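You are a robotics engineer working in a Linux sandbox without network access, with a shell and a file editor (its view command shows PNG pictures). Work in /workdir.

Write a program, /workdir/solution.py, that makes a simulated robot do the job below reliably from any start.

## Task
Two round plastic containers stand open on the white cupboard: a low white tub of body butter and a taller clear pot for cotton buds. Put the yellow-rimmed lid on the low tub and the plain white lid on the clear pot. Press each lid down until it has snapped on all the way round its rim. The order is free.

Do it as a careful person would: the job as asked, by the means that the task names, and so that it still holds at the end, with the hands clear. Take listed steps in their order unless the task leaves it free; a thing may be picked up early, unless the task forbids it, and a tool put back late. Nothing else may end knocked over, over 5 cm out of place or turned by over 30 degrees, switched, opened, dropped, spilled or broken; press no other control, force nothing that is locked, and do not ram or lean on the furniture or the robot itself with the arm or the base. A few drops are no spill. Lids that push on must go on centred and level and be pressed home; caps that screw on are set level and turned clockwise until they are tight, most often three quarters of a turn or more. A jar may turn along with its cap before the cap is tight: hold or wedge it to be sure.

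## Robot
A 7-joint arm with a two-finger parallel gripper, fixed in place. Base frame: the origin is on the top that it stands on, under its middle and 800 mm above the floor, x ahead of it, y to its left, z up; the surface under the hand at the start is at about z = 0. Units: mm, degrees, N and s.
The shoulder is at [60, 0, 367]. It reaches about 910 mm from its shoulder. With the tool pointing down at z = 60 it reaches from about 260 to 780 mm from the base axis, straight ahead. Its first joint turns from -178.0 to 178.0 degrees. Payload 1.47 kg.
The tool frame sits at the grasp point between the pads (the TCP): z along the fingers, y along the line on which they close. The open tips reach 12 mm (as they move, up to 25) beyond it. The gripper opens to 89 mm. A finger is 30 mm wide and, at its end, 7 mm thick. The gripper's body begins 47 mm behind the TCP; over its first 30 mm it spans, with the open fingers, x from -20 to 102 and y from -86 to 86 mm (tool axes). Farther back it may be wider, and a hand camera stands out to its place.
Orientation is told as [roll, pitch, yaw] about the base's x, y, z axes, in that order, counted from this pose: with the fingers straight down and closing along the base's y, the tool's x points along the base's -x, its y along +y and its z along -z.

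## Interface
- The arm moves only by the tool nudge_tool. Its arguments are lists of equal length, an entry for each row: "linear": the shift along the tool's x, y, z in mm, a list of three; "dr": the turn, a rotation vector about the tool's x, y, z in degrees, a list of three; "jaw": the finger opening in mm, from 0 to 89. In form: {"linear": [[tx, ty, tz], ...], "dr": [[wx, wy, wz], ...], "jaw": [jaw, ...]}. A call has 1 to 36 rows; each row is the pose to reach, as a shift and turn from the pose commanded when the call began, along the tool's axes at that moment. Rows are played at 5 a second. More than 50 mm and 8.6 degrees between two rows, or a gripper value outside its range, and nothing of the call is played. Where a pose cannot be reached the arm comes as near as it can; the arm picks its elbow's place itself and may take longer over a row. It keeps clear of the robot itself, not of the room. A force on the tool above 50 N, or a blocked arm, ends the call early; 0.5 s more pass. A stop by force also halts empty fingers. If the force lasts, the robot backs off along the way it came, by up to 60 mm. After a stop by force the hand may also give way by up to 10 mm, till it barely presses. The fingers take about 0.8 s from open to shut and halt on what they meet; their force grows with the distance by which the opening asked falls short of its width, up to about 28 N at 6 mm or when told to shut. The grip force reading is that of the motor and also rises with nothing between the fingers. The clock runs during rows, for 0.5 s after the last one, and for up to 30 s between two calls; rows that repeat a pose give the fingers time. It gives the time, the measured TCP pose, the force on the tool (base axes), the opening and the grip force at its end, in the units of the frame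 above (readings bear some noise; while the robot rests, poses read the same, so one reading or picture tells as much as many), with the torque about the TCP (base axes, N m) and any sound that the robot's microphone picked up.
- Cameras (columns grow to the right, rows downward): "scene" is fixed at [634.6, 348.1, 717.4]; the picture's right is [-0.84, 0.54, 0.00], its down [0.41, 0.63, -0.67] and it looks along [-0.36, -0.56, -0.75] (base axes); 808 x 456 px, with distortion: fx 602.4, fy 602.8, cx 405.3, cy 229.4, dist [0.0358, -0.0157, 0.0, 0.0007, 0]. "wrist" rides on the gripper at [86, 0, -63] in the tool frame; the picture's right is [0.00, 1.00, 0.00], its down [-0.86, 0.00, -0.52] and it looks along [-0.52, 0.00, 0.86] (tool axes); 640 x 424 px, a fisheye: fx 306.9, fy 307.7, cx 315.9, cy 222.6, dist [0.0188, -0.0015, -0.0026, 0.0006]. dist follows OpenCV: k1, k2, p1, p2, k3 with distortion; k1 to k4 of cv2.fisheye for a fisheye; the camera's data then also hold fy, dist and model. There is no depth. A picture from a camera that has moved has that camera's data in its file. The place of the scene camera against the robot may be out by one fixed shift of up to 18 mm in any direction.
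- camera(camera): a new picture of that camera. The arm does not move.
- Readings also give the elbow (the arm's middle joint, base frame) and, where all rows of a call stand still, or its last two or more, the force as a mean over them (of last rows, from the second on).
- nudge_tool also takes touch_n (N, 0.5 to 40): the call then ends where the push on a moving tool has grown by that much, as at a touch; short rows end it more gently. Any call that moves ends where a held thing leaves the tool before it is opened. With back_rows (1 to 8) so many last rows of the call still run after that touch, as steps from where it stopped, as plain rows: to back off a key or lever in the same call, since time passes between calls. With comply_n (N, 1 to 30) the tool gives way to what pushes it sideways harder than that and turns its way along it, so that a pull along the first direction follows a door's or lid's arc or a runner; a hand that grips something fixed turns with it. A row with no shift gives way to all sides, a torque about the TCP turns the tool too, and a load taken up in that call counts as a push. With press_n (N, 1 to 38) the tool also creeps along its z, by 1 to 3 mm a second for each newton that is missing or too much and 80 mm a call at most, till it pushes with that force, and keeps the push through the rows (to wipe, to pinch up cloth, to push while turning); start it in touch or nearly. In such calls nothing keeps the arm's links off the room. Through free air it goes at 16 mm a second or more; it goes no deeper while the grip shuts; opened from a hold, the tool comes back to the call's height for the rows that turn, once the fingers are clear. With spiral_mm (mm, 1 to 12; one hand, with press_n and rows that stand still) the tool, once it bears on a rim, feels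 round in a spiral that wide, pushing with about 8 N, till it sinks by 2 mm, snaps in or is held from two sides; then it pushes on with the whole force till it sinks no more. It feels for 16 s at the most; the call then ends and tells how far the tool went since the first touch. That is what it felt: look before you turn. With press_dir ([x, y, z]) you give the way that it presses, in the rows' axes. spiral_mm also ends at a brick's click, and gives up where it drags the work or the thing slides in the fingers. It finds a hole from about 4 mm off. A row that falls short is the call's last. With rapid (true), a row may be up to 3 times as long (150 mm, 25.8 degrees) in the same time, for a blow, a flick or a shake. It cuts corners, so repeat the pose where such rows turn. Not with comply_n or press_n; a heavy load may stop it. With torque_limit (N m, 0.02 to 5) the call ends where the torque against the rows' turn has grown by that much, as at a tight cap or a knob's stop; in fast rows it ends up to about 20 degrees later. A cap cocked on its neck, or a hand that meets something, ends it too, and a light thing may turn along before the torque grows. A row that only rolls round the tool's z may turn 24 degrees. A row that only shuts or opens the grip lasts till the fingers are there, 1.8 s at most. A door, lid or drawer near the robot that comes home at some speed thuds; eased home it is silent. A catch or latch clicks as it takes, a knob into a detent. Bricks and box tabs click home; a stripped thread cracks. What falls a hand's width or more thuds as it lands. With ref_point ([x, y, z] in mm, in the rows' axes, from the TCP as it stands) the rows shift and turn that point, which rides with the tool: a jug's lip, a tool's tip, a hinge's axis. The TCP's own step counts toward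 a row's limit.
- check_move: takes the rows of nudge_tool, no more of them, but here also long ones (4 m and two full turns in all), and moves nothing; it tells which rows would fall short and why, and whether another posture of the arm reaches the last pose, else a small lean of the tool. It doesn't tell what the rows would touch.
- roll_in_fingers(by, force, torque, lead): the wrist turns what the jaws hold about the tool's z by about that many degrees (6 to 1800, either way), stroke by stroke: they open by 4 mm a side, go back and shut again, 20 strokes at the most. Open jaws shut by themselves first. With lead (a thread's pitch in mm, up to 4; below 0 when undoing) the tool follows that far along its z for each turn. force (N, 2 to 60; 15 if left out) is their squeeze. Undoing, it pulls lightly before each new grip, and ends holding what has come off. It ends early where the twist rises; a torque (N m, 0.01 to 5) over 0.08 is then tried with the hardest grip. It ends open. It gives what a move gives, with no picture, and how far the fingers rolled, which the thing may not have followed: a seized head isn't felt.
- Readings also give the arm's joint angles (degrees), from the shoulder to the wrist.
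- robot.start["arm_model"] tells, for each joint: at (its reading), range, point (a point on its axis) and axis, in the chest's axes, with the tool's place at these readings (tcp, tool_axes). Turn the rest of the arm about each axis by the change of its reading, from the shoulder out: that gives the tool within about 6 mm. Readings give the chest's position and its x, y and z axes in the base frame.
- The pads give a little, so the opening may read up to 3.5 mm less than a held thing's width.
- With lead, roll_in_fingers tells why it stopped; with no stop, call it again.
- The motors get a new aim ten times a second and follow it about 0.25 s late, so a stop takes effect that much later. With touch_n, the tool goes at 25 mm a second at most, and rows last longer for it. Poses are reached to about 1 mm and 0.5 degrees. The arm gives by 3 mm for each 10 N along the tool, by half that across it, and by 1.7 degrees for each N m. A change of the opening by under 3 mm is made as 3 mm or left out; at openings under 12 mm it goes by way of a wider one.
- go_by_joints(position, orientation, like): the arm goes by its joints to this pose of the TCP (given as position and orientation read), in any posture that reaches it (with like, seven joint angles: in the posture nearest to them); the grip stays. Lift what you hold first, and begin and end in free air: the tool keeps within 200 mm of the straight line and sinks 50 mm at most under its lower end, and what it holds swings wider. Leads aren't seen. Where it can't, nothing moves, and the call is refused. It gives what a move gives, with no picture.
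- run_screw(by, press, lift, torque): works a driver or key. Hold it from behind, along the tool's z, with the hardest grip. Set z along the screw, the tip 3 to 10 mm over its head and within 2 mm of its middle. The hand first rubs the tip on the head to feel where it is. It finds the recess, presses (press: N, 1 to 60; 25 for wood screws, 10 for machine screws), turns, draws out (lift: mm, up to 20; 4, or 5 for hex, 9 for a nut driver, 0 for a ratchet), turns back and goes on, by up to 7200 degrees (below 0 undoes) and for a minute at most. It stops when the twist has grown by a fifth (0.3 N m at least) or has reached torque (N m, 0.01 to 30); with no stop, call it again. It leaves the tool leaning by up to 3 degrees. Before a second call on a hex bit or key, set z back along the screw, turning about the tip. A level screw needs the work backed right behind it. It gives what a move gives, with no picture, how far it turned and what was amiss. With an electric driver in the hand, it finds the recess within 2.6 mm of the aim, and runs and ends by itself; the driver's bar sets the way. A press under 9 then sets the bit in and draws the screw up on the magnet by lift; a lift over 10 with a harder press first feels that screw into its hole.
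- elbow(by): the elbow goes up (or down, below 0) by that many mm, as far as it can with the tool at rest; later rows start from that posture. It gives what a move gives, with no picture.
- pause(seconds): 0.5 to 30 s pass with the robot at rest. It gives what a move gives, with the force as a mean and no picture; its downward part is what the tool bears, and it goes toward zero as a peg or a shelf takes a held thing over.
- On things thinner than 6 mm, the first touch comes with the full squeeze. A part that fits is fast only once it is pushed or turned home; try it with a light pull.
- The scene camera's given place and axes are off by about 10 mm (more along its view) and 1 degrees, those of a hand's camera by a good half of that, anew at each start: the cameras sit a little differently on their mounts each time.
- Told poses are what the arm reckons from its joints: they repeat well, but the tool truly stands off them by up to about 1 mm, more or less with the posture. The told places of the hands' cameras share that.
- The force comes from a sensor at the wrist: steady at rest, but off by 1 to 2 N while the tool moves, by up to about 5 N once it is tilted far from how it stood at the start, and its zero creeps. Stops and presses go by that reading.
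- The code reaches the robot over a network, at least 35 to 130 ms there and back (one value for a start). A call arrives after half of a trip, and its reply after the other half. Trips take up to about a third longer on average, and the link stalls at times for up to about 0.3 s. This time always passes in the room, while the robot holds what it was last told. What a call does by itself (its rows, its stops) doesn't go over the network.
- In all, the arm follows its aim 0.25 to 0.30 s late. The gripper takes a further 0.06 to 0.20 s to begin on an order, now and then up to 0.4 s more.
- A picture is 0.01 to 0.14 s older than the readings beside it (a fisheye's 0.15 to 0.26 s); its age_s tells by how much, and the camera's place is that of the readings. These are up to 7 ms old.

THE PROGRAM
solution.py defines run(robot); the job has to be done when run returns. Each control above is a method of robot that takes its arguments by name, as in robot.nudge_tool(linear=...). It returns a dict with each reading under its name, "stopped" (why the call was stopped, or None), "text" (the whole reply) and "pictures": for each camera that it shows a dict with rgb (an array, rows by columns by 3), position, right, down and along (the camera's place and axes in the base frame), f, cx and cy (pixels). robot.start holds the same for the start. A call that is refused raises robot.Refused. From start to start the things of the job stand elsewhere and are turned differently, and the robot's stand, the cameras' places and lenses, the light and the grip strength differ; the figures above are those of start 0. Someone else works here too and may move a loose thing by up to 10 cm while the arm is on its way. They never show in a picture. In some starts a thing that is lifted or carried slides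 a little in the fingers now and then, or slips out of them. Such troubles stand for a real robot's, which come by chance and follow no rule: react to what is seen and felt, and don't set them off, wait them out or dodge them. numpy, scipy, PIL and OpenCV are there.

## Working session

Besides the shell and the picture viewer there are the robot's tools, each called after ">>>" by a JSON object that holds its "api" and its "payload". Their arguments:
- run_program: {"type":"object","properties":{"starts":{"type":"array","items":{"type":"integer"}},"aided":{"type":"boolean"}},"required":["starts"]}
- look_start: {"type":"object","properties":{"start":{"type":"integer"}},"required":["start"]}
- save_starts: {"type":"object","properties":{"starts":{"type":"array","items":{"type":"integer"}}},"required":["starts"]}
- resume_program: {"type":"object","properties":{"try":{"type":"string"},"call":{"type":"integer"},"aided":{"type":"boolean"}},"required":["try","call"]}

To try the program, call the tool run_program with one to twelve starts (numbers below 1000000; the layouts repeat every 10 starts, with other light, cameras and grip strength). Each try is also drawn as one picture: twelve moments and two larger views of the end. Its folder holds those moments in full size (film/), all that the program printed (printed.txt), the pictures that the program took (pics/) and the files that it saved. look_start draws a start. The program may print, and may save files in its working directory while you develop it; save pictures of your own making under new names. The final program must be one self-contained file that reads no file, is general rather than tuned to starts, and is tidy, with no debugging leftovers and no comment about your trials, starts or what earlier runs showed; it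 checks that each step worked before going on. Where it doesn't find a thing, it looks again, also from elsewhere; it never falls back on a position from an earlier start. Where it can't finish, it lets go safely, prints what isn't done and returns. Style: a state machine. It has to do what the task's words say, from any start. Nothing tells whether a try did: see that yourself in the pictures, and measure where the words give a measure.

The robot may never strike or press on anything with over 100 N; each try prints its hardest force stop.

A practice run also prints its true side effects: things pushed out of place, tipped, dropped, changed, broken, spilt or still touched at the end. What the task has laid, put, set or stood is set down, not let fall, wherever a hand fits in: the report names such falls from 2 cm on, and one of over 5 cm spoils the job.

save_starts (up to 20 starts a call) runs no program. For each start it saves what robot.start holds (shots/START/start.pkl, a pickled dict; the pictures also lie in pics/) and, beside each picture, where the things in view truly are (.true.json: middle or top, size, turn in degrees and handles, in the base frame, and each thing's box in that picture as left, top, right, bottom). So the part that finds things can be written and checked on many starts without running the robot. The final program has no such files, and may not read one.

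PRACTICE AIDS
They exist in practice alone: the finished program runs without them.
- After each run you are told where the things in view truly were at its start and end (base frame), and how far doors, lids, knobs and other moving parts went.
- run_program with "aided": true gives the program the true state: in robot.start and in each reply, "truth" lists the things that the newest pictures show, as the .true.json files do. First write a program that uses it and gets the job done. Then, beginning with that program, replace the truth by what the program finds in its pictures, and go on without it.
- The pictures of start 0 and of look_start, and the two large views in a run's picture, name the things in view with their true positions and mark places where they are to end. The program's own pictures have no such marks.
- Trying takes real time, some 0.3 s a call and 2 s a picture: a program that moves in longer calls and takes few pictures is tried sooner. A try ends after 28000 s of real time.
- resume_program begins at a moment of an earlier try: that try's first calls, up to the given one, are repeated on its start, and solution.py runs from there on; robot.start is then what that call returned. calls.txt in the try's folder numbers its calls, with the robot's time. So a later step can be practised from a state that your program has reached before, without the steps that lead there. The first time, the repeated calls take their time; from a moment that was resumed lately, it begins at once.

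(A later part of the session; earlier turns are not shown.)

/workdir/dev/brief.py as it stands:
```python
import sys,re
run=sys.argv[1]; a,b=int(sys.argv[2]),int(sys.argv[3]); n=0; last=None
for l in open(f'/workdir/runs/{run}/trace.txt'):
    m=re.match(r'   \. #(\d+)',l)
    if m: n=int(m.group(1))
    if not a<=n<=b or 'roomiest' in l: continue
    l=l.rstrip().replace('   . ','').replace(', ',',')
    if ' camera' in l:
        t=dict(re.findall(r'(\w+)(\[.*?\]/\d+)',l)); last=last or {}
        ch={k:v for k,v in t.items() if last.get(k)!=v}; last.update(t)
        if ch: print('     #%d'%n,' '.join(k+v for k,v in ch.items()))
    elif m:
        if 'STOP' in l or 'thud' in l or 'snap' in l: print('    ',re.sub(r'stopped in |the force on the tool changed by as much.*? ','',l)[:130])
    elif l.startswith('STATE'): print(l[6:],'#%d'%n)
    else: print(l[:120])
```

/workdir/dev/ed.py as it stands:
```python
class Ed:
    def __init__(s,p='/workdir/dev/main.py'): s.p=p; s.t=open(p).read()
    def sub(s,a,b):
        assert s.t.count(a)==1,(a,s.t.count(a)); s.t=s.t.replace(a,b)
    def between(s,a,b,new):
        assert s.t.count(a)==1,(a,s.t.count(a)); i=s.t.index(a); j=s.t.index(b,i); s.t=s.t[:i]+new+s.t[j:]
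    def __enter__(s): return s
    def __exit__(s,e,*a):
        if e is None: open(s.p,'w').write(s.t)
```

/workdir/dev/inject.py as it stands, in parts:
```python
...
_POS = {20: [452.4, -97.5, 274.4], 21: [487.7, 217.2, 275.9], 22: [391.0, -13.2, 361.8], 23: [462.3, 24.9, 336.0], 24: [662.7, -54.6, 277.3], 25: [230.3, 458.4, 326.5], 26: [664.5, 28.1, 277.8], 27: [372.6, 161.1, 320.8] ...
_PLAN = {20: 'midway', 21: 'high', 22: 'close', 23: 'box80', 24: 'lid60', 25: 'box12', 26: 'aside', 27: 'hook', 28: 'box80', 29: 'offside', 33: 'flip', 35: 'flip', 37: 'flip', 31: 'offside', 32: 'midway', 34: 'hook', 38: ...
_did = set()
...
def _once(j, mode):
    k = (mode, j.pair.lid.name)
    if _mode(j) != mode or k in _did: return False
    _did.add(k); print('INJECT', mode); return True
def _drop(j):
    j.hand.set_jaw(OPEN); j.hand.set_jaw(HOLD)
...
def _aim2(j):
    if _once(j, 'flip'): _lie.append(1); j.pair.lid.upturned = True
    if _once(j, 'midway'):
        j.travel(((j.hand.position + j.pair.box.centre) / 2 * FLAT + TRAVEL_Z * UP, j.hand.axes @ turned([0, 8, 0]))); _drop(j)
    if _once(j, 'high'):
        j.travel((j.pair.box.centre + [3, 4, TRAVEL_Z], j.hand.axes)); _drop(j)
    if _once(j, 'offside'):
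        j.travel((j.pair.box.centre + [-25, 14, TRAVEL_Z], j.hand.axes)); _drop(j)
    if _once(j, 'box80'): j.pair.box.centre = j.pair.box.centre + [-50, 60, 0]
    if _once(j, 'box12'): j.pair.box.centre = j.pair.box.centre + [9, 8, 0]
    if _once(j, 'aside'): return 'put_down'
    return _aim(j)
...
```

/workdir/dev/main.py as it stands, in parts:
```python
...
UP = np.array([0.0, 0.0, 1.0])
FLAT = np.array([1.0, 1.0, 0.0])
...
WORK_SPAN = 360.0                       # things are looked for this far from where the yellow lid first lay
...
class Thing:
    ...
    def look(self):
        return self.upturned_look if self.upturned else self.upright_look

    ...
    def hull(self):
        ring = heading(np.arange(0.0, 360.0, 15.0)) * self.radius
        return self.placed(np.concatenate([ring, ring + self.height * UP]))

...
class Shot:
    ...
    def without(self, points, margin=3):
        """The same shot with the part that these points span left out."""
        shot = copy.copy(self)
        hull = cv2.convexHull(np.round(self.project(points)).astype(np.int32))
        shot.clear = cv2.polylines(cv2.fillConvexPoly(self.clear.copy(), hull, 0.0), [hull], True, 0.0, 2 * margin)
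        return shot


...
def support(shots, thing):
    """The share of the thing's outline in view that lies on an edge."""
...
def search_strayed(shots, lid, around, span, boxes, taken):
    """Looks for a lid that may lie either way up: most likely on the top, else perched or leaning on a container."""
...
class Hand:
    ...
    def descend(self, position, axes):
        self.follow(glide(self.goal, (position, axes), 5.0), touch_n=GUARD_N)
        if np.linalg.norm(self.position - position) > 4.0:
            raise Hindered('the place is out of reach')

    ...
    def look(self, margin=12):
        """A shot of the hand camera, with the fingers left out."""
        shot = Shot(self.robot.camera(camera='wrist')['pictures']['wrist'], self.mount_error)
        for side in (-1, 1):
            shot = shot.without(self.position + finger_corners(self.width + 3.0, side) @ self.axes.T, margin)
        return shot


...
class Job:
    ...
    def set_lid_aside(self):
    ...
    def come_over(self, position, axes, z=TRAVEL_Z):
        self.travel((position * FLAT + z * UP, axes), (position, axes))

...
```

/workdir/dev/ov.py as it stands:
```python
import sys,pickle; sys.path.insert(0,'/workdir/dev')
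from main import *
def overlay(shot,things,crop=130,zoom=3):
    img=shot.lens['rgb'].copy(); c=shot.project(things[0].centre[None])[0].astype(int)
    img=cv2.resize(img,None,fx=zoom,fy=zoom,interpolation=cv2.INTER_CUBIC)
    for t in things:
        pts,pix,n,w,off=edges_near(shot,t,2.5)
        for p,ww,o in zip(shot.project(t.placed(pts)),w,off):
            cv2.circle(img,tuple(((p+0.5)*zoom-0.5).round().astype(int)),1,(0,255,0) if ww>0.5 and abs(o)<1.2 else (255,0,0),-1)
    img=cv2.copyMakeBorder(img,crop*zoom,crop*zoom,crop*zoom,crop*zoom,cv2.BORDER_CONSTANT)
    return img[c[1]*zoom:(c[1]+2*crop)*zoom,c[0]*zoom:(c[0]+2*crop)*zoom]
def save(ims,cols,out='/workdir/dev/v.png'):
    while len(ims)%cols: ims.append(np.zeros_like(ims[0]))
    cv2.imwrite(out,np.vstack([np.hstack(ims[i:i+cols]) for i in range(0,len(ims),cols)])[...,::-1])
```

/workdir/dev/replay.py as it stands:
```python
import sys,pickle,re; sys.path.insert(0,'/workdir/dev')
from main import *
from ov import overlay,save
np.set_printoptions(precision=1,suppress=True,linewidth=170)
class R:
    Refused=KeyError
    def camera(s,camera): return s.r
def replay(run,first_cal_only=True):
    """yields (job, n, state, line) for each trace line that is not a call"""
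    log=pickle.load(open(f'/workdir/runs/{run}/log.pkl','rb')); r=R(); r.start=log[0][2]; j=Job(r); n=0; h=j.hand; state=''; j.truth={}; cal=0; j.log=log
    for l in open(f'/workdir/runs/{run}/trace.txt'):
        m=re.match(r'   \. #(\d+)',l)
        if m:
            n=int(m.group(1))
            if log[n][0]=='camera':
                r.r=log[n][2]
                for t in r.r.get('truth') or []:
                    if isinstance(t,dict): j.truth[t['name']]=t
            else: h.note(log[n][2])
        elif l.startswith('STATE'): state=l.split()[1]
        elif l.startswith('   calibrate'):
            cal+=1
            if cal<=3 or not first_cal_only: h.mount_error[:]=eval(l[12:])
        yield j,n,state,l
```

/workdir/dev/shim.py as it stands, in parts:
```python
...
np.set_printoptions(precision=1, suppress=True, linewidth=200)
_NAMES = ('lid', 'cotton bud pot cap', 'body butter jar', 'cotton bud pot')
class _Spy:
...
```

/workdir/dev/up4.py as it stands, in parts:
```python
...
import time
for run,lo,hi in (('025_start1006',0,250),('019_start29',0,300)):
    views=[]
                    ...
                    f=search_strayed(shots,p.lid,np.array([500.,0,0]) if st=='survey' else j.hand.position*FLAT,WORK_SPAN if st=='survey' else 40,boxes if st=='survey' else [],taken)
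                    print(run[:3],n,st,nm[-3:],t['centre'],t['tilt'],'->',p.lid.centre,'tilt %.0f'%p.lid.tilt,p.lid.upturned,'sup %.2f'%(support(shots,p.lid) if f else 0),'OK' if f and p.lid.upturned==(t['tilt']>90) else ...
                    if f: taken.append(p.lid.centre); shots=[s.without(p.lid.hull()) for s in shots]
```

```bash
cd /workdir/dev && cat > up7.py <<'EOF'
from replay import *
import sys
from multiprocessing import Pool
def one(a):
    run,lo,hi=a; views=[]; out=[]
    for j,n,st,l in replay(run):
        if l.startswith('STATE'): views=[]
        if ' camera' in l and lo<n<hi and st in('survey',):
            views.append(j.hand.look())
            if len(views)==4:
                boxes=[]
                for p,nm in zip(j.pairs,('body butter jar','cotton bud pot')):
                    p.box.centre=np.array([*j.truth[nm]['centre'][:2],0.]); boxes.append(p.box)
                shots=views; taken=[]
                for p,nm in zip(j.pairs,('lid','cotton bud pot cap')):
                    t=j.truth[nm]
                    f=search_strayed(shots,p.lid,np.array([500.,0,0]),WORK_SPAN,boxes,taken)
                    out.append(' '.join(map(str,(run,n,nm[-3:],t['centre'],t['tilt'],'->',p.lid.centre,'tilt %.0f'%p.lid.tilt,p.lid.upturned,'sup %.2f'%(support(shots,p.lid) if f else 0),'OK' if f and p.lid.upturned==(t['tilt']>90) else 'BAD'))))
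                    if f: taken.append(p.lid.centre); shots=[s.without(p.lid.hull()) for s in shots]
    return out
with Pool(4) as P:
    for o in P.map(one,[('019_start20',30,90),('019_start21',30,50),('019_start21',155,175),('026_start27',40,60),('026_start27',175,200),('026_start29',180,200),('025_start1006',200,242),('019_start29',100,135),('026_start33',20,150),('026_start33',150,300),('026_start37',20,150),('026_start37',150,300)]): print('\n'.join(o))
EOF
nproc; time python up7.py
```

```text
2
019_start20 43 lid [330.0, -153.0, 31.0] 53 -> [ 326.5 -154.1   28.7] tilt 53 False sup 0.97 OK
019_start20 43 cap [400.0, 0.0, 6.0] 0 -> [399.7  -0.5   0. ] tilt 0 False sup 0.91 OK
019_start20 64 lid [335.0, -153.0, 31.0] 53 -> [ 331.5 -154.7   28.5] tilt 53 False sup 0.96 OK
019_start20 64 cap [400.0, 0.0, 6.0] 0 -> [399.8  -0.5   0. ] tilt 0 False sup 0.91 OK
019_start20 85 lid [338.0, -153.0, 31.0] 53 -> [ 333.8 -153.9   28.4] tilt 52 False sup 0.96 OK
019_start20 85 cap [400.0, 0.0, 6.0] 0 -> [399.8  -0.3   0. ] tilt 0 False sup 0.91 OK
019_start21 42 lid [648.0, -118.0, 52.0] 11 -> [ 647.4 -119.7   46.5] tilt 11 False sup 0.89 OK
019_start21 42 cap [450.0, 0.0, 6.0] 0 -> [449.7   0.2   0. ] tilt 0 False sup 0.90 OK
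019_start21 169 lid [643.0, -129.0, 48.0] 0 -> [ 642.3 -129.1   43.5] tilt 1 False sup 0.91 OK
019_start21 169 cap [557.0, -17.0, 95.0] 15 -> [555.6 -18.4  87.9] tilt 17 False sup 0.86 OK
026_start27 55 lid [586.0, -221.0, 52.0] 9 -> [ 585.6 -223.2   46.6] tilt 11 False sup 0.89 OK
026_start27 55 cap [450.0, 0.0, 6.0] 0 -> [449.4  -0.6   0. ] tilt 0 False sup 0.86 OK
026_start27 192 lid [585.0, -229.0, 48.0] 0 -> [ 585.5 -230.5   42.5] tilt 3 False sup 0.86 OK
026_start27 192 cap [612.0, 73.0, 95.0] 14 -> [612.6  72.1  89. ] tilt 14 False sup 0.78 OK
026_start29 198 lid [545.0, -122.0, 48.0] 0 -> [ 544.  -121.    43.5] tilt 0 False sup 0.99 OK
026_start29 198 cap [400.0, 0.0, 6.0] 0 -> [844.9 -76.3  47.1] tilt 5 False sup 0.57 OK
025_start1006 218 lid [619.0, 99.0, 48.0] 0 -> [619.5  98.4  43.3] tilt 0 False sup 0.92 OK
025_start1006 218 cap [452.0, 13.0, 6.0] 180 -> [452.2  13.3   0. ] tilt 0 True sup 0.71 OK
025_start1006 240 lid [619.0, 99.0, 48.0] 0 -> [619.5  98.4  43.3] tilt 1 False sup 0.92 OK
025_start1006 240 cap [452.0, 13.0, 6.0] 180 -> [452.4  12.9   0. ] tilt 0 True sup 0.70 OK
019_start29 116 lid [451.0, -61.0, 5.0] 180 -> [449.4 -60.6   0. ] tilt 0 True sup 0.95 OK
019_start29 116 cap [341.0, 104.0, 6.0] 180 -> [339.8 104.4  -0.8] tilt 3 True sup 0.79 OK
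019_start29 131 lid [451.0, -61.0, 5.0] 180 -> [449.5 -60.6   0. ] tilt 0 True sup 0.93 OK
019_start29 131 cap [341.0, 104.0, 6.0] 180 -> [339.7 104.4  -1. ] tilt 3 True sup 0.77 OK
026_start33 61 lid [469.0, -135.0, 5.0] 180 -> [ 468.8 -134.1    0.3] tilt 2 True sup 0.92 OK
026_start33 61 cap [450.0, 0.0, 6.0] 0 -> [449.2  -0.    0. ] tilt 0 False sup 0.91 OK
026_start33 106 lid [485.0, -140.0, 5.0] 0 -> [ 484.3 -139.8    0. ] tilt 0 False sup 0.99 OK
026_start33 106 cap [450.0, 0.0, 6.0] 0 -> [449.2  -0.    0. ] tilt 0 False sup 0.90 OK
026_start33 173 lid [360.0, -91.0, 48.0] 0 -> [359.4 -91.1  43.9] tilt 0 False sup 0.99 OK
026_start33 173 cap [450.0, 0.0, 6.0] 0 -> [449.3   0.1   0. ] tilt 0 False sup 0.89 OK
026_start33 218 lid [360.0, -91.0, 48.0] 0 -> [359.1 -91.3  43.6] tilt 0 False sup 0.99 OK
026_start33 218 cap [500.0, -22.0, 6.0] 180 -> [499.  -21.8   0. ] tilt 0 True sup 0.77 OK
026_start33 263 lid [360.0, -91.0, 48.0] 0 -> [359.6 -91.2  43.2] tilt 1 False sup 0.99 OK
026_start33 263 cap [500.0, -31.0, 6.0] 0 -> [499.4 -30.7   0. ] tilt 0 False sup 0.89 OK
026_start37 61 lid [550.0, -86.0, 5.0] 180 -> [549.6 -84.5   0.4] tilt 2 True sup 0.89 OK
026_start37 61 cap [450.0, 0.0, 6.0] 0 -> [449.7   0.6   0. ] tilt 0 False sup 0.89 OK
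026_start37 106 lid [549.0, -101.0, 5.0] 0 -> [ 548.7 -100.     0. ] tilt 0 False sup 0.97 OK
026_start37 106 cap [450.0, 0.0, 6.0] 0 -> [449.6   0.8   0. ] tilt 0 False sup 0.89 OK
026_start37 173 lid [583.0, -229.0, 48.0] 0 -> [ 583.2 -228.9   43. ] tilt 3 False sup 0.92 OK
026_start37 173 cap [450.0, 0.0, 6.0] 0 -> [450.   1.   0.] tilt 0 False sup 0.89 OK
026_start37 218 lid [583.0, -229.0, 48.0] 0 -> [ 583.1 -228.2   44.5] tilt 2 False sup 0.93 OK
026_start37 218 cap [451.0, -30.0, 6.0] 180 -> [451.  -30.3   0. ] tilt 0 True sup 0.68 OK
026_start37 263 lid [583.0, -229.0, 48.0] 0 -> [ 583.  -228.6   43.3] tilt 3 False sup 0.93 OK
026_start37 263 cap [439.0, -34.0, 6.0] 0 -> [439.1 -32.5   0. ] tilt 0 False sup 0.88 OK
real	3m13.505s
user	6m8.479s
sys	0m1.618s
```

```bash
cd /workdir/dev && python - <<'EOF'
t=open('inject.py').read()
t=t.replace("31: 'offside', 32: 'midway'","31: 'lean', 32: 'lean'").replace("30: 'offside'","30: 'lean'")
t=t.replace("    if _once(j, 'box80')","""    if _once(j, 'lean'):
        b = j.pair.box; way = (j.hand.position - b.centre) * FLAT; way /= np.linalg.norm(way)
        p = b.centre + (b.radius + 8) * way
        j.come_over(p + (b.height + 40) * UP, j.hand.axes); j.hand.descend(p + (b.height + 34) * UP, j.hand.goal[1]); _drop(j)
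    if _once(j, 'box80')""")
open('inject.py','w').write(t)
EOF
cd .. && cat dev/main.py dev/shim.py dev/inject.py > solution.py && python -c "import solution"
```

```text
(no output)
```

>>> {"api": "run_program", "payload": {"starts": [30,31,32], "aided": true}}

```text
start 30: the program ran to its end; ended at 475 s after 270 calls; force stops 0; side effects: none; picture: runs/027_start30/film.png
truly, at the start (base frame, mm): body butter jar middle [288.0, -161.0, 25.0], turned 89.0 degrees; cotton bud pot middle [579.0, -121.0, 46.0], turned -78.0 degrees; cotton bud pot cap middle [400.0, 0.0, 6.0], turned 180.0 degrees; cotton bud middle [562.0, -106.0, 40.0], turned -132.0 degrees; cotton bud middle [574.0, -99.0, 40.0], turned -168.0 degrees; cotton bud middle [556.0, -119.0, 40.0], turned -96.0 degrees; cotton bud middle [588.0, -100.0, 40.0], turned 156.0 degrees; cotton bud middle [559.0, -133.0, 40.0], turned -60.0 degrees; cotton bud middle [599.0, -110.0, 40.0], turned 120.0 degrees; cotton bud middle [570.0, -142.0, 40.0], turned -24.0 degrees; cotton bud middle [602.0, -124.0, 40.0], turned 84.0 degrees; cotton bud middle [584.0, -144.0, 40.0], turned 12.0 degrees; cotton bud middle [596.0, -136.0, 40.0], turned 48.0 degrees; lid middle [400.0, -150.0, 5.0], turned 180.0 degrees
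truly, at the end (base frame, mm): body butter jar middle [288.0, -164.0, 25.0], turned 90.0 degrees; cotton bud pot middle [578.0, -124.0, 46.0], turned -77.0 degrees; cotton bud pot cap middle [578.0, -124.0, 88.0], turned -106.0 degrees; cotton bud middle [595.0, -139.0, 40.0], turned 49.0 degrees; cotton bud middle [583.0, -146.0, 40.0], turned 13.0 degrees; cotton bud middle [601.0, -126.0, 40.0], turned 85.0 degrees; cotton bud middle [597.0, -112.0, 40.0], turned 121.0 degrees; cotton bud middle [559.0, -136.0, 40.0], turned -59.0 degrees; cotton bud middle [586.0, -103.0, 40.0], turned 157.0 degrees; cotton bud middle [555.0, -122.0, 40.0], turned -95.0 degrees; cotton bud middle [573.0, -102.0, 40.0], turned -167.0 degrees; cotton bud middle [561.0, -109.0, 40.0], turned -131.0 degrees; lid middle [288.0, -164.0, 48.0], turned -134.0 degrees; oil warmer switch middle [874.0, -48.0, -10.0], turned to -12.0 degrees (shut -12.0, open 12.0); oil warmer plug middle [900.0, -288.0, 65.0], turned 180.0 degrees; oil warmer middle [910.0, -104.0, -30.0], turned 180.0 degrees
truly, parts that move: left cupboard door turns from 0 (shut) to 108 (open) degrees: 0 at the start, 0 to 0 on the way, 0 at the end; oil warmer switch turns from -12 (shut) to 12 (open) degrees: -12 at the start, -12 to -12 on the way, -12 at the end
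orie surv pick reco surv pick aim seat rele insp pres insp surv pick aim reco surv pick aim put_ reco surv pick aim put_ turn surv pick aim seat rele insp pres insp | rail 17 | t 474.7
Hindered in step aim: the lid has left the fingers
Hindered in step put_down: stopped in row 7: the held thing left the tool; the commanded pose is now the measured one
Done: the yellow-rimmed lid snapped on the low tub.
Done: the white lid snapped on the clear pot.

start 31: the program ran to its end; ended at 513 s after 283 calls; force stops 0; side effects: none; picture: runs/027_start31/film.png
truly, at the start (base frame, mm): body butter jar middle [643.0, -125.0, 25.0], turned -161.0 degrees; cotton bud pot middle [554.0, -22.0, 46.0], turned -167.0 degrees; cotton bud middle [542.0, -3.0, 40.0], turned -149.0 degrees; cotton bud middle [556.0, 1.0, 40.0], turned 175.0 degrees; cotton bud middle [533.0, -13.0, 40.0], turned -113.0 degrees; cotton bud middle [569.0, -5.0, 40.0], turned 139.0 degrees; cotton bud middle [532.0, -27.0, 40.0], turned -77.0 degrees; cotton bud pot cap middle [450.0, 0.0, 6.0], turned 180.0 degrees; cotton bud middle [576.0, -17.0, 40.0], turned 103.0 degrees; cotton bud middle [539.0, -39.0, 40.0], turned -41.0 degrees; cotton bud middle [575.0, -31.0, 40.0], turned 67.0 degrees; cotton bud middle [552.0, -45.0, 40.0], turned -5.0 degrees; cotton bud middle [566.0, -42.0, 40.0], turned 31.0 degrees
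truly, at the end (base frame, mm): body butter jar middle [643.0, -127.0, 25.0], turned -161.0 degrees; cotton bud pot middle [554.0, -25.0, 46.0], turned -167.0 degrees; cotton bud pot cap middle [554.0, -25.0, 88.0], turned -58.0 degrees; cotton bud middle [566.0, -45.0, 40.0], turned 31.0 degrees; cotton bud middle [575.0, -34.0, 40.0], turned 67.0 degrees; cotton bud middle [552.0, -48.0, 40.0], turned -5.0 degrees; cotton bud middle [576.0, -20.0, 40.0], turned 103.0 degrees; cotton bud middle [569.0, -8.0, 40.0], turned 139.0 degrees; cotton bud middle [556.0, -3.0, 40.0], turned 175.0 degrees; cotton bud middle [542.0, -6.0, 40.0], turned -149.0 degrees; lid middle [643.0, -127.0, 48.0], turned -96.0 degrees; oil warmer switch middle [924.0, -48.0, -10.0], turned to -12.0 degrees (shut -12.0, open 12.0); warming cup middle [947.0, 86.0, -20.0], turned 60.0 degrees; hair oil bottle middle [900.0, 200.0, 4.0], turned 180.0 degrees
truly, parts that move: oil warmer switch turns from -12 (shut) to 12 (open) degrees: -12 at the start, -12 to -12 on the way, -12 at the end; left cupboard door turns from 0 (shut) to 108 (open) degrees: 0 at the start, 0 to 0 on the way, 0 at the end
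orie surv pick aim reco surv pick aim put_ surv pick aim seat rele insp pres insp surv pick aim reco surv pick aim put_ turn surv pick aim seat rele insp pres insp | rail 30 | t 512.6
INJECT lean
Hindered in step aim: the lid has left the fingers
Done: the yellow-rimmed lid snapped on the low tub.
Done: the white lid snapped on the clear pot.

start 32: the program ran to its end; ended at 514 s after 284 calls; force stops 0; side effects: none; picture: runs/027_start32/film.png
truly, at the start (base frame, mm): body butter jar middle [525.0, -106.0, 25.0], turned -108.0 degrees; cotton bud pot middle [545.0, -7.0, 46.0], turned -81.0 degrees; cotton bud middle [525.0, -18.0, 40.0], turned -63.0 degrees; cotton bud middle [522.0, -4.0, 40.0], turned -99.0 degrees; cotton bud middle [535.0, -28.0, 40.0], turned -27.0 degrees; cotton bud middle [529.0, 9.0, 40.0], turned -135.0 degrees; cotton bud middle [549.0, -30.0, 40.0], turned 9.0 degrees; cotton bud middle [541.0, 15.0, 40.0], turned -171.0 degrees; cotton bud middle [561.0, -23.0, 40.0], turned 45.0 degrees; cotton bud middle [555.0, 13.0, 40.0], turned 153.0 degrees; cotton bud middle [568.0, -11.0, 40.0], turned 81.0 degrees; cotton bud middle [565.0, 3.0, 40.0], turned 117.0 degrees; cotton bud pot cap middle [400.0, 0.0, 6.0], turned 180.0 degrees; lid middle [400.0, -150.0, 5.0], turned 180.0 degrees
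truly, at the end (base frame, mm): cotton bud pot middle [546.0, -10.0, 46.0], turned -81.0 degrees; cotton bud pot cap middle [546.0, -10.0, 88.0], turned 144.0 degrees; cotton bud middle [566.0, 0.0, 40.0], turned 117.0 degrees; cotton bud middle [556.0, 10.0, 40.0], turned 153.0 degrees; cotton bud middle [542.0, 12.0, 40.0], turned -171.0 degrees; lid middle [522.0, -107.0, 48.0], turned 166.0 degrees; oil warmer switch middle [874.0, -48.0, -10.0], turned to -12.0 degrees (shut -12.0, open 12.0); warming cup middle [897.0, 86.0, -20.0], turned 60.0 degrees; hair oil bottle middle [850.0, 200.0, 4.0], turned 180.0 degrees; oil warmer middle [910.0, -104.0, -30.0], turned 180.0 degrees
truly, parts that move: oil warmer switch turns from -12 (shut) to 12 (open) degrees: -12 at the start, -12 to -12 on the way, -12 at the end; left cupboard door turns from 0 (shut) to 108 (open) degrees: 0 at the start, 0 to 0 on the way, 0 at the end
orie surv pick aim reco surv pick aim put_ turn surv pick aim seat rele insp pres insp surv pick aim reco surv pick aim put_ turn surv pick aim seat rele insp pres insp | rail 42 | t 514.1
INJECT lean
Hindered in step aim: the lid has left the fingers
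Done: the yellow-rimmed lid snapped on the low tub.
Done: the white lid snapped on the clear pot.
```

```bash
cd /workdir && python dev/brief.py 027_start30 0 400 | grep -v '^   locate\|^   search [a-z]' | cut -c1-150 | head -75; sed -n '/STATE pick/,/STATE recover/p' runs/027_start30/trace.txt | head -24 | cut -c1-170
```

```text
orient #0
survey #0
     #4 jar[288,-161,25]/0 pot[579,-121,46]/0 cap[400,0,6]/0 lid[400,-150,5]/0
   calibrate [-3.4,4.31,9.07,0.7,-0.39,-0.13]
   calibrate [-3.14,3.25,9.36,0.6,-0.42,-0.16]
pick #16
   calibrate [-3.75,2.36,9.69,0.51,-0.33,-0.15]
INJECT lean
     #26 travel    t40 [398.2,-151.4,109.8] [0.1,0.0,-142.6] F [-0.3,0.0,-0.1] w 60.1 STOP row 5: the held thing left the tool; the com
Hindered in step aim: stopped in row 5: the held thing left the tool; the commanded pose is now the measured one
recover #26
survey #28
     #32 lid[402,-149,5]/0
   search_strayed yellow-rimmed lid [ 400.8 -149.7    0. ] tilt 0 upturned False sup 0.95
pick #44
aim #53
     #57 lid[287,-160,130]/0
   see_held_lid True grip [ 0.4 -0.1 20.   0.1 -0.1] at [ 286.9 -161.   125.3] tilt 0.1 sup 0.84
     #59 lid[288,-161,82]/0
   see_held_lid True grip [ 0.2 -0.1 19.7  0.1 -0. ] at [ 287.3 -162.    77.3] tilt 0.1 sup 0.83
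seat #59
     #62 feel_down t103 [287.5,-165.9,64.8] [0.2,-0.1,-102.5] F [0.0,-0.1,-0.1] w 71.2 STOP row 4: a  tw8 rail17
     #63 jar[287,-164,25]/0 lid[288,-164,50]/0
   see_held_lid True grip [ 0.7 -0.4 19.7  0.1 -0.1] at [ 287.4 -165.2   45.1] tilt 0.3 sup 0.84
release #63
inspect #64
     #68 lid[288,-164,49]/0
press #70
     #73 push_down t118 [286.5,-164.3,76.9] [0.6,0.0,-107.3] F [-1.2,2.0,19.1] w 0.0  snap tw1 rail43
inspect #88
     #92 jar[288,-164,25]/0 lid[288,-164,48]/0
survey #95
pick #111
INJECT lean
aim #126
     #130 cap[473,-35,6]/180
Hindered in step aim: the lid has left the fingers
recover #130
survey #131
   search_strayed white lid [471.8 -36.    0. ] tilt 0 upturned True sup 0.70
pick #147
aim #156
put_down #156
     #157 travel    t253 [472.6,-35.6,145.3] [0.0,-0.1,-87.3] F [0.2,0.1,-0.6] w 59.5 STOP row 7: the held thing left the tool; the com
Hindered in step put_down: stopped in row 7: the held thing left the tool; the commanded pose is now the measured one
recover #157
survey #158
     #162 cap[474,-36,6]/180
   search_strayed white lid [472.8 -37.2   0. ] tilt 0 upturned True sup 0.72
pick #174
aim #183
put_down #183
     #188 feel_down t313 [400.2,-0.9,20.4] [0.2,0.0,-87.5] F [0.0,0.0,0.1] w 73.2 STOP row 33:   tw0 rail100
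turn_over #189
     #191 cap[399,0,6]/180
   search_strayed white lid [398.9  -1.2   0. ] tilt 0 upturned True sup 0.88
     #201 feel_down t356 [399.3,-8.2,41.3] [-0.2,-40.0,-89.9] F [-0.2,0.6,-0.5] w 73.2 STOP row 34:   tw11 rail133
survey #203
     #207 cap[399,0,6]/0
   search_strayed white lid [397.8   0.    0. ] tilt 0 upturned False sup 0.87
pick #219
aim #228
     #232 cap[578,-121,136]/0
   see_held_lid True grip [-0.1  0.1 14.4  0.1 -0.2] at [ 578.5 -122.2  130.8] tilt 0.3 sup 0.85
     #234 cap[578,-121,128]/0
   see_held_lid True grip [-0.  -0.2 14.4 -0.  -0.2] at [ 578.1 -122.1  122.6] tilt 0.3 sup 0.85
seat #234
     #238 feel_down t424 [578.9,-125.5,97.6] [0.1,0.1,-87.4] F [-0.2,0.5,0.1] w 73.6 STOP row 8: a  tw-25 rail112
     #239 pot[579,-124,46]/0 cap[579,-125,89]/0
   see_held_lid True grip [ 0.3  0.1 14.  -0.1  0.1] at [ 579.  -125.2   83.6] tilt 0.3 sup 0.86
release #239
inspect #240
     #244 cap[579,-124,89]/0
press #246
     #249 push_down t438 [578.1,-125.1,117.4] [1.0,0.0,-87.5] F [-3.1,1.4,17.4] w 0.0  snap tw-25 rail111
STATE pick
   roomiest 38 wall 90.0 room 71 things 26
   . #17 travel    t24 [334.9, -64.2, 289.9] [0.2, 0.1, -122.7] F [0.1, 0.0, -0.2] w 88.8   tw0 rail146
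   . #18 swing_to  t26 [399.2, -151.6, 170.1] [-0.1, -0.1, -142.6] F [-0.1, 0.2, 0.0] w 88.8   tw-26 rail97
   . #19 travel    t27 [399.0, -151.5, 170.0] [0.1, 0.0, -142.5] F [-0.1, 0.0, -0.1] w 88.8   tw-26 rail97
   . #20 camera jar[288, -161, 25]/0 pot[579, -121, 46]/0 lid[400, -150, 5]/0 cap[400, 0, 6]/0
   locate yellow-rimmed lid [ 399.  -151.3    0. ] sup 0.99
   . #21 descend   t33 [398.7, -151.4, 41.8] [0.1, 0.0, -142.5] F [0.1, -0.0, -0.1] w 88.8   tw-12 rail53
   . #22 camera jar[288, -161, 25]/0 pot[579, -121, 46]/0 lid[400, -150, 5]/0 cap[400, 0, 6]/0
   locate yellow-rimmed lid [ 398.7 -152.     0. ] sup 0.82
   calibrate [-3.75, 2.36, 9.69, 0.51, -0.33, -0.15]
   locate yellow-rimmed lid [ 399.1 -151.2    0. ] sup 0.87
   . #23 descend   t36 [399.1, -150.8, 20.1] [0.1, 0.0, -142.5] F [-0.0, -0.1, 0.0] w 88.8   tw-7 rail43
   . #24 set_jaw   t37 [399.0, -150.7, 20.2] [0.0, 0.0, -142.5] F [-0.1, 0.0, 0.3] w 71.2   tw-7 rail43
   . #25 rise      t38 [398.8, -150.9, 31.7] [0.1, 0.0, -142.5] F [-0.1, 0.1, 0.0] w 71.2   tw-10 rail49
INJECT lean
   . #26 travel    t40 [398.2, -151.4, 109.8] [0.1, 0.0, -142.6] F [-0.3, 0.0, -0.1] w 60.1 STOP stopped in row 5: the held thing left the tool; the commande  tw-25 rail8
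Hindered in step aim: stopped in row 5: the held thing left the tool; the commanded pose is now the measured one
STATE recover
STATE pick
   roomiest 38 wall 90.0 room 73 things 28
   . #45 travel    t73 [334.1, -57.9, 289.9] [0.0, -0.2, -122.4] F [-0.1, 0.2, -0.1] w 88.8   tw1 rail146
   . #46 swing_to  t75 [400.3, -149.5, 170.1] [-0.4, 0.0, -142.4] F [0.1, 0.0, 0.0] w 88.8   tw-28 rail98
   . #47 travel    t76 [400.7, -149.5, 170.2] [-0.1, -0.1, -142.4] F [0.0, 0.1, -0.0] w 88.8   tw-28 rail98
```

```bash
cd /workdir && python dev/brief.py 027_start31 30 120 | grep -v '^   locate\|^   search [a-z]' | cut -c1-150 | head -30
```

```text
aim #31
     #35 jar[643,-125,25]/0 pot[554,-22,46]/0 lid[600,-131,31]/53 cap[450,0,6]/0
Hindered in step aim: the lid has left the fingers
recover #35
survey #37
   search_strayed yellow-rimmed lid [ 604.2 -129.9   28. ] tilt 52 upturned False sup 0.96
pick #53
aim #62
put_down #62
     #67 feel_down t117 [450.3,-150.0,40.9] [-0.1,-0.2,-90.5] F [0.1,0.0,0.0] w 71.6 STOP row 18:   tw-23 rail86
survey #68
     #72 lid[456,-125,5]/0
   search_strayed yellow-rimmed lid [ 456.  -124.9    0. ] tilt 0 upturned False sup 0.99
pick #84
aim #93
     #97 lid[643,-125,129]/0
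   see_held_lid True grip [-0.2  0.3 20.3 -0.  -0.4] at [ 643.1 -124.7  124.5] tilt 0.6 sup 0.86
     #99 lid[643,-125,82]/0
   see_held_lid True grip [-0.4  0.6 20.4  0.  -0.4] at [ 643.  -124.8   76.6] tilt 0.2 sup 0.83
seat #99
     #102 feel_down t181 [642.8,-126.8,64.9] [0.2,0.2,-85.5] F [0.3,0.3,0.3] w 70.8 STOP row 5: a  tw-24 rail101
     #103 jar[643,-128,25]/0 lid[643,-127,50]/0
   see_held_lid True grip [-0.5  0.4 20.2 -0.  -0.3] at [ 643.3 -127.2   44.7] tilt 0.3 sup 0.87
release #103
inspect #104
     #108 lid[643,-128,49]/0
press #110
     #113 push_down t196 [642.2,-126.7,76.3] [1.0,-0.1,-90.3] F [-2.3,1.5,16.5] w 0.0  snap tw-25 rail104
```

```bash
cd /workdir && for r in runs/020_*; do echo $r $(head -1 $r/printed.txt | cut -c1-170); done; python - <<'EOF'
import glob,re
for f in sorted(glob.glob('/workdir/runs/020_*/trace.txt')):
    L=open(f).read().split('STATE ')
    for i,b in enumerate(L[:-1]):
        if b.startswith('seat') and not L[i+1].startswith('release'):
            print(f.split('/')[3]); print('\n'.join(l[:165] for l in (L[i-1].splitlines()[-3:]+b.splitlines()[1:]) if 'camera' not in l))
            print('  next:'); print('\n'.join(l[:165] for l in (L[i+1].splitlines()[-2:]+L[i+2].splitlines()[1:]) if 'camera' not in l))
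EOF
```

```text
runs/020_start1000 orie surv pick aim seat rele insp pres insp surv pick aim seat aim seat rele insp pres insp | rail 15 | t 223.2
runs/020_start1001 orie surv pick aim seat aim surv aim seat rele insp pres insp surv pick aim seat aim seat rele insp pres insp | rail 76 | t 254.5
runs/020_start1002 orie surv pick aim seat rele insp pres insp surv pick aim seat aim seat rele insp pres insp | rail 43 | t 209.3
runs/020_start1003 orie surv pick aim seat rele insp pres insp surv pick aim seat rele insp pres insp | rail 50 | t 200.5
runs/020_start1004 orie surv pick aim seat rele insp pres insp surv pick aim seat rele insp pres insp | rail 61 | t 201.9
runs/020_start1005 orie surv pick aim seat rele insp pres insp surv pick aim seat rele insp pres insp | rail 59 | t 209.8
runs/020_start1006 orie surv reco surv reco surv reco surv reco surv reco surv reco give | rail 120 | t 20.2
runs/020_start1007 orie surv pick aim seat rele insp pres insp surv pick aim seat rele insp pres insp | rail 68 | t 197.0
runs/020_start1008 orie surv pick aim seat rele insp pres insp surv pick aim seat aim seat rele insp pres insp | rail 41 | t 223.5
runs/020_start1009 orie surv pick aim seat rele insp pres insp surv pick aim reco surv pick aim seat rele insp pres insp | rail 40 | t 240.5
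020_start1000
   see_held_lid True grip [ 0.4 -0.4 19.2  0.2 -0.7] at [ 578.4 -121.9  119.2] tilt 0.3 sup 0.86
   locate clear pot [ 578.9 -121.7    0. ] sup 0.80
   . #90 descend   t148 [579.1, -114.6, 125.4] [0.3, -11.3, -90.5] F [0.2, 0.5, 0.0] w 73.4   tw-36 rail155
   . #91 seat      t153 [579.9, -122.8, 109.9] [0.6, -3.0, -90.6] F [0.1, 0.7, 2.6] w 73.4 STOP stopped in row 19: the force on the tool changed by as much   tw-28 r
   see_held_lid True grip [ 0.4 -0.1 18.8  0.1 -0.8] at [ 580.  -123.3   91.1] tilt 3.8 sup 0.90
   . #93 rise      t154 [579.3, -123.5, 138.9] [0.1, -2.5, -90.6] F [-0.2, 0.3, 0.3] w 73.4   tw-30 rail124
  next:
   see_held_lid True grip [ 0.2 -0.4 19.2  0.3 -0.9] at [ 577.3 -124.2  119.1] tilt 0.2 sup 0.86
   locate clear pot [ 577.4 -124.1    0. ] sup 0.84
   . #100 descend   t162 [577.2, -116.6, 125.5] [0.1, -11.2, -90.4] F [0.3, 0.4, 0.0] w 73.4   tw-36 rail154
   . #101 seat      t166 [577.8, -128.1, 104.7] [0.3, 1.0, -90.3] F [0.1, 0.3, 0.6] w 73.4   tw-25 rail106
   . #102 feel_down t168 [577.6, -128.1, 103.4] [0.3, 0.9, -90.4] F [-0.1, 0.2, 1.2] w 73.4 STOP stopped in row 6: the force on the tool changed by as much a  tw-25 
   see_held_lid True grip [ 0.3  0.3 19.  -0.1 -0.8] at [ 578.  -127.5   84.4] tilt 0.4 sup 0.86
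020_start1001
   see_held_lid True grip [ 0.1 -0.4 19.9  0.1  0.1] at [ 642.9 -123.3   77.2] tilt 0.1 sup 0.86
   locate low tub [ 643.2 -123.8    0. ] sup 0.57
   . #27 descend   t44 [643.0, -116.1, 83.2] [0.0, -12.1, -85.4] F [-0.0, -0.0, -0.1] w 71.9   tw-33 rail151
   . #28 seat      t48 [644.6, -126.6, 69.1] [0.1, -1.0, -85.6] F [0.6, 0.3, 1.8] w 71.9 STOP stopped in row 19: the force on the tool changed by as much   tw-26 rai
   see_held_lid True grip [-0.  -0.7 20.1  0.   0.1] at [ 644. -127.   49.] tilt 0.9 sup 0.87
   . #30 rise      t50 [644.0, -125.8, 97.3] [0.0, -1.5, -85.5] F [-0.1, 0.2, -0.0] w 71.9   tw-27 rail110
  next:
   see_held_lid True grip [-0.1 -0.5 20.2 -0.  -0. ] at [ 643.2 -123.7  124.9] tilt 0.2 sup 0.86
   locate low tub [ 644.1 -124.1    0. ] sup 0.34
   . #35 swing_to  t57 [354.0, 56.0, 144.7] [-0.3, 0.0, -65.6] F [-0.1, 0.1, 0.0] w 71.9   tw-3 rail131
   . #36 travel    t58 [354.2, 56.1, 144.7] [-0.3, 0.0, -65.7] F [-0.1, 0.1, -0.2] w 71.9   tw-3 rail132
   . #38 swing_to  t60 [544.1, 55.9, 145.0] [0.3, -0.2, -125.4] F [-0.3, 0.0, -0.3] w 71.9   tw-2 rail130
   . #39 travel    t62 [543.8, 55.8, 144.9] [0.2, -0.2, -125.4] F [-0.1, 0.2, -0.1] w 71.9   tw-2 rail130
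   . #41 swing_to  t64 [544.4, -54.0, 145.2] [0.1, 0.0, -65.7] F [0.0, 0.4, -0.1] w 71.9   tw2 rail89
   . #42 travel    t65 [544.3, -54.0, 145.2] [0.1, 0.0, -65.7] F [0.0, 0.3, -0.0] w 71.9   tw2 rail90
   . #44 swing_to  t68 [353.5, -54.3, 145.2] [-0.1, 0.1, -125.4] F [0.1, 0.4, 0.0] w 71.9   tw-3 rail118
   . #45 travel    t69 [353.9, -54.3, 145.2] [-0.2, 0.0, -125.3] F [0.0, 0.3, 0.0] w 71.9   tw-3 rail118
   search white lid [450.3   1.2   0. ] sup 0.85
   search low tub [ 643.5 -129.5    0. ] sup 0.88
   search clear pot [553.7 -20.9   0. ] sup 0.79
020_start1001
   see_held_lid True grip [ 0.2 -0.5 19.7  0.2 -0.1] at [554.1 -20.3 119.2] tilt 0.3 sup 0.82
   locate clear pot [554.2 -20.5   0. ] sup 0.89
   . #114 descend   t180 [555.0, -12.7, 126.3] [0.3, -12.0, -90.6] F [-0.0, -0.2, -0.2] w 73.9   tw-6 rail121
   . #115 seat      t185 [554.6, -22.6, 108.6] [0.4, -2.2, -90.6] F [-0.1, -0.2, 0.0] w 73.9 STOP stopped in row 20: the force on the tool changed by as much   tw1 r
   see_held_lid True grip [ 0.6 -0.3 19.7  0.2 -1.5] at [554.4 -22.8  88.9] tilt 3.7 sup 0.90
   . #117 rise      t186 [554.6, -22.1, 138.9] [0.1, -1.4, -90.5] F [-0.3, 0.1, -0.1] w 73.9   tw2 rail97
  next:
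   see_held_lid True grip [ 0.1 -0.5 19.7  0.3 -1.5] at [554.1 -22.3 118.8] tilt 0.1 sup 0.86
   locate clear pot [553.8 -22.2   0. ] sup 0.91
   . #124 descend   t194 [554.4, -15.6, 126.0] [0.3, -10.3, -90.6] F [-0.1, 0.0, -0.2] w 73.9   tw-6 rail120
   . #125 seat      t199 [554.1, -25.5, 105.2] [0.3, 1.6, -90.5] F [-0.1, 0.1, -0.3] w 73.9   tw3 rail84
   . #126 feel_down t200 [554.3, -26.0, 102.8] [0.3, 1.5, -90.5] F [0.2, 0.1, 0.4] w 73.9 STOP stopped in row 6: the force on the tool changed by as much a  tw3 rail
   see_held_lid True grip [-0.1 -0.3 19.3  0.1 -1.5] at [554.1 -25.5  83.5] tilt 0.2 sup 0.86
020_start1002
   see_held_lid True grip [ 0.1 -0.1 19.4  0.4 -0.5] at [544.7  -6.4 119.2] tilt 0.2 sup 0.88
   locate clear pot [544.7  -6.    0. ] sup 0.81
   . #89 descend   t139 [544.6, 1.6, 125.7] [0.5, -11.6, -89.1] F [-0.1, -0.2, -0.4] w 73.7   tw-7 rail130
   . #90 seat      t143 [545.3, -6.6, 109.4] [0.3, -5.9, -89.2] F [0.4, -0.1, -0.4] w 73.7 STOP stopped in row 17: the force on the tool changed by as much   tw-3 ra
   see_held_lid True grip [ 0.3 -0.  19.3  0.5 -0.4] at [545.4  -8.3  90.2] tilt 6.3 sup 0.90
   . #92 rise      t145 [544.5, -6.1, 139.2] [0.4, -5.4, -89.1] F [-0.1, -0.1, -0.4] w 73.7   tw-2 rail116
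  next:
   see_held_lid True grip [ 0.2  0.3 19.8  0.4 -0.4] at [545.6  -8.  119.1] tilt 0.1 sup 0.89
   locate clear pot [545.1  -7.7   0. ] sup 0.82
   . #99 descend   t152 [544.3, -0.1, 126.1] [0.6, -11.7, -89.0] F [0.1, -0.3, -0.7] w 73.7   tw-6 rail128
   . #100 seat      t156 [544.7, -11.1, 105.8] [0.3, 0.3, -88.9] F [0.1, 0.0, -0.6] w 73.7   tw3 rail92
   . #101 feel_down t159 [544.6, -11.8, 102.3] [0.3, 0.2, -89.0] F [0.3, -0.1, 0.0] w 73.7 STOP stopped in row 8: the force on the tool changed by as much a  tw3 rai
   see_held_lid True grip [ 0.2  0.1 19.3  0.6 -0.3] at [544.8 -11.5  83. ] tilt 0.3 sup 0.81
020_start1008
   see_held_lid True grip [ 0.1  0.2 19.9 -0.3 -0.5] at [495.8  63.2 118.8] tilt 0.4 sup 0.78
   locate clear pot [495.7  63.1   0. ] sup 0.83
   . #90 descend   t144 [495.9, 70.7, 126.1] [-0.4, -11.6, -91.5] F [-0.6, -0.4, 0.2] w 73.6   tw-4 rail151
   . #91 seat      t148 [495.9, 59.2, 105.6] [-0.4, 0.6, -91.5] F [-0.4, -0.4, -0.5] w 73.6   tw4 rail122
   . #92 feel_down t150 [496.0, 59.3, 104.4] [-0.3, 0.5, -91.5] F [-0.6, -0.4, 0.1] w 73.6 STOP stopped in row 5: the force on the tool changed by as much a  tw4 rai
   see_held_lid True grip [-0.   0.1 13.5 -0.  -1.1] at [496.   59.4  90.9] tilt 0.7 sup 0.90
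   . #94 rise      t152 [495.4, 59.2, 133.7] [-0.3, 0.5, -91.6] F [-0.4, -0.5, 0.1] w 73.6   tw4 rail127
  next:
   see_held_lid True grip [-0.   0.2 13.4 -0.1 -1.1] at [495.8  62.7 123.5] tilt 0.3 sup 0.83
   locate clear pot [495.6  63.    0. ] sup 0.88
   . #101 descend   t160 [496.1, 92.9, 124.0] [-0.2, -10.8, -91.6] F [-0.2, -0.1, -0.4] w 73.6   tw-4 rail158
   . #102 seat      t167 [495.4, 60.6, 101.9] [-0.1, -3.5, -91.7] F [-0.4, 0.0, 0.0] w 73.6   tw0 rail131
   . #103 seat      t168 [495.5, 58.9, 99.1] [0.0, 1.0, -91.6] F [-0.4, -0.2, 0.0] w 73.6   tw4 rail120
   . #104 feel_down t171 [495.6, 58.7, 95.7] [0.0, 0.9, -91.6] F [-0.7, -0.3, 0.5] w 73.6 STOP stopped in row 9: the force on the tool changed by as much a  tw4 rail
   see_held_lid True grip [ 0.2  0.  13.1  0.  -1.1] at [495.6  59.1  82.6] tilt 0.2 sup 0.92
```

```bash
cd /workdir/dev && cat > e33.py <<'EOF'
from ed import Ed
with Ed() as e:
    e.sub('''rim, until it is heard to snap. Units are mm, degrees and N; places are in the base frame.
''','''rim, until it is heard to snap. What has moved or slipped is looked for afresh, and a lid that lies
askew or upside down is first laid right. Units are mm, degrees and N; places are in the base frame.
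''')
    e.sub('''                self.set_lid_aside()
        except Hindered:
''','''                self.set_lid_aside()
        except (Hindered, self.robot.Refused):
''')
EOF
python e33.py; awk 'length>120{print FILENAME": "FNR": "length}' main.py; python -m pyflakes main.py 2>&1 | head; python - <<'EOF'
import ast,re
src=open('main.py').read(); t=ast.parse(src)
names=[n.name for n in ast.walk(t) if isinstance(n,(ast.FunctionDef,ast.ClassDef))]+[x.id for n in t.body if isinstance(n,ast.Assign) for tg in n.targets for x in ast.walk(tg) if isinstance(x,ast.Name)]
print([n for n in set(names) if len(re.findall(r'\b'+n+r'\b',src))<2])
EOF
awk 'length>120{print FNR": "$0}' main.py
```

```text
main.py: 140: 121
main.py: 269: 121
main.py: 274: 121
main.py: 343: 122
main.py: 383: 126
main.py: 392: 122
main.py: 490: 121
main.py: 635: 122
main.py: 698: 124
main.py: 776: 121
main.py: 950: 122
main.py: 992: 122
main.py: 1036: 122
main.py: 1066: 122
python3.13: No module named pyflakes
[]
140:     FOREARM_BULGE = np.array([[36.0, -86.0, 8.0], [84.0, -68.0, 77.0]])  # along the forearm, the elbow's axis and across
269:                    Look((34.1, 0.6, PALER), (34.3, 7.8, PALER), ((25.5, 7.5, LIGHTER), (22.4, 7.5, DARKER)), 0.65, 0.38),
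274:     tub = Thing('the low tub', 32.0, 49.0, Look((31.5, 4.1, LIGHTER), (31.6, 49.0, ANY), ((30.4, 49.0, LIGHTER),), 0.43))
343:     bands = [((radius >= inner) & (radius <= outer)).astype(np.float32) for inner, outer in ((24, 35), (0, 18), (42, 54))]
383:     pixels, ahead, outside = (shot.project(thing.placed(p)) for p in (points, points + 0.1 * along, points * [1.01, 1.01, 1]))
392:     slope = np.where(kind.any(1)[:, None], np.maximum((change * kind[:, None]).sum(2), 0), np.linalg.norm(change, axis=2))
490:         slopes = [dx + 1j * dy for dx, dy in (np.gradient(sample(image, pixels)) for image in (shot.light, shot.warmth))]
635:                 reply = self.robot.go_by_joints(position=position.tolist(), orientation=orientation.tolist(), like=joints)
698:             hand.follow(glide(hand.goal, (hand.position, hand.axes @ turned(-math.copysign(90, hand.wrist_roll) * UP)), 30))
776:         swing = [self.hook_pose(self.facing, -2.0 - 1.5 * s, low, HOOK_TILT * (1 - s)) for s in np.linspace(0, 1, 9)[1:]]
950:         self.grip = np.array([*(lid.centre - hand.position) @ hand.axes, 0.0, math.degrees(math.atan2(down[0], down[2]))])
992:         """The tool's pose that lowers the lid's side `facing` by `tilt`, and has it this far outside and over the rim."""
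1036:         return leaning(centre + 1.5 * UP, self.wall.angle + 180, -BACK_LEAN), leaning(on_edge, self.wall.angle, FORE_LEAN)
1066:         return max((np.mean(three, axis=0) for three in itertools.combinations_with_replacement(self.spots, 3)), key=room)
```

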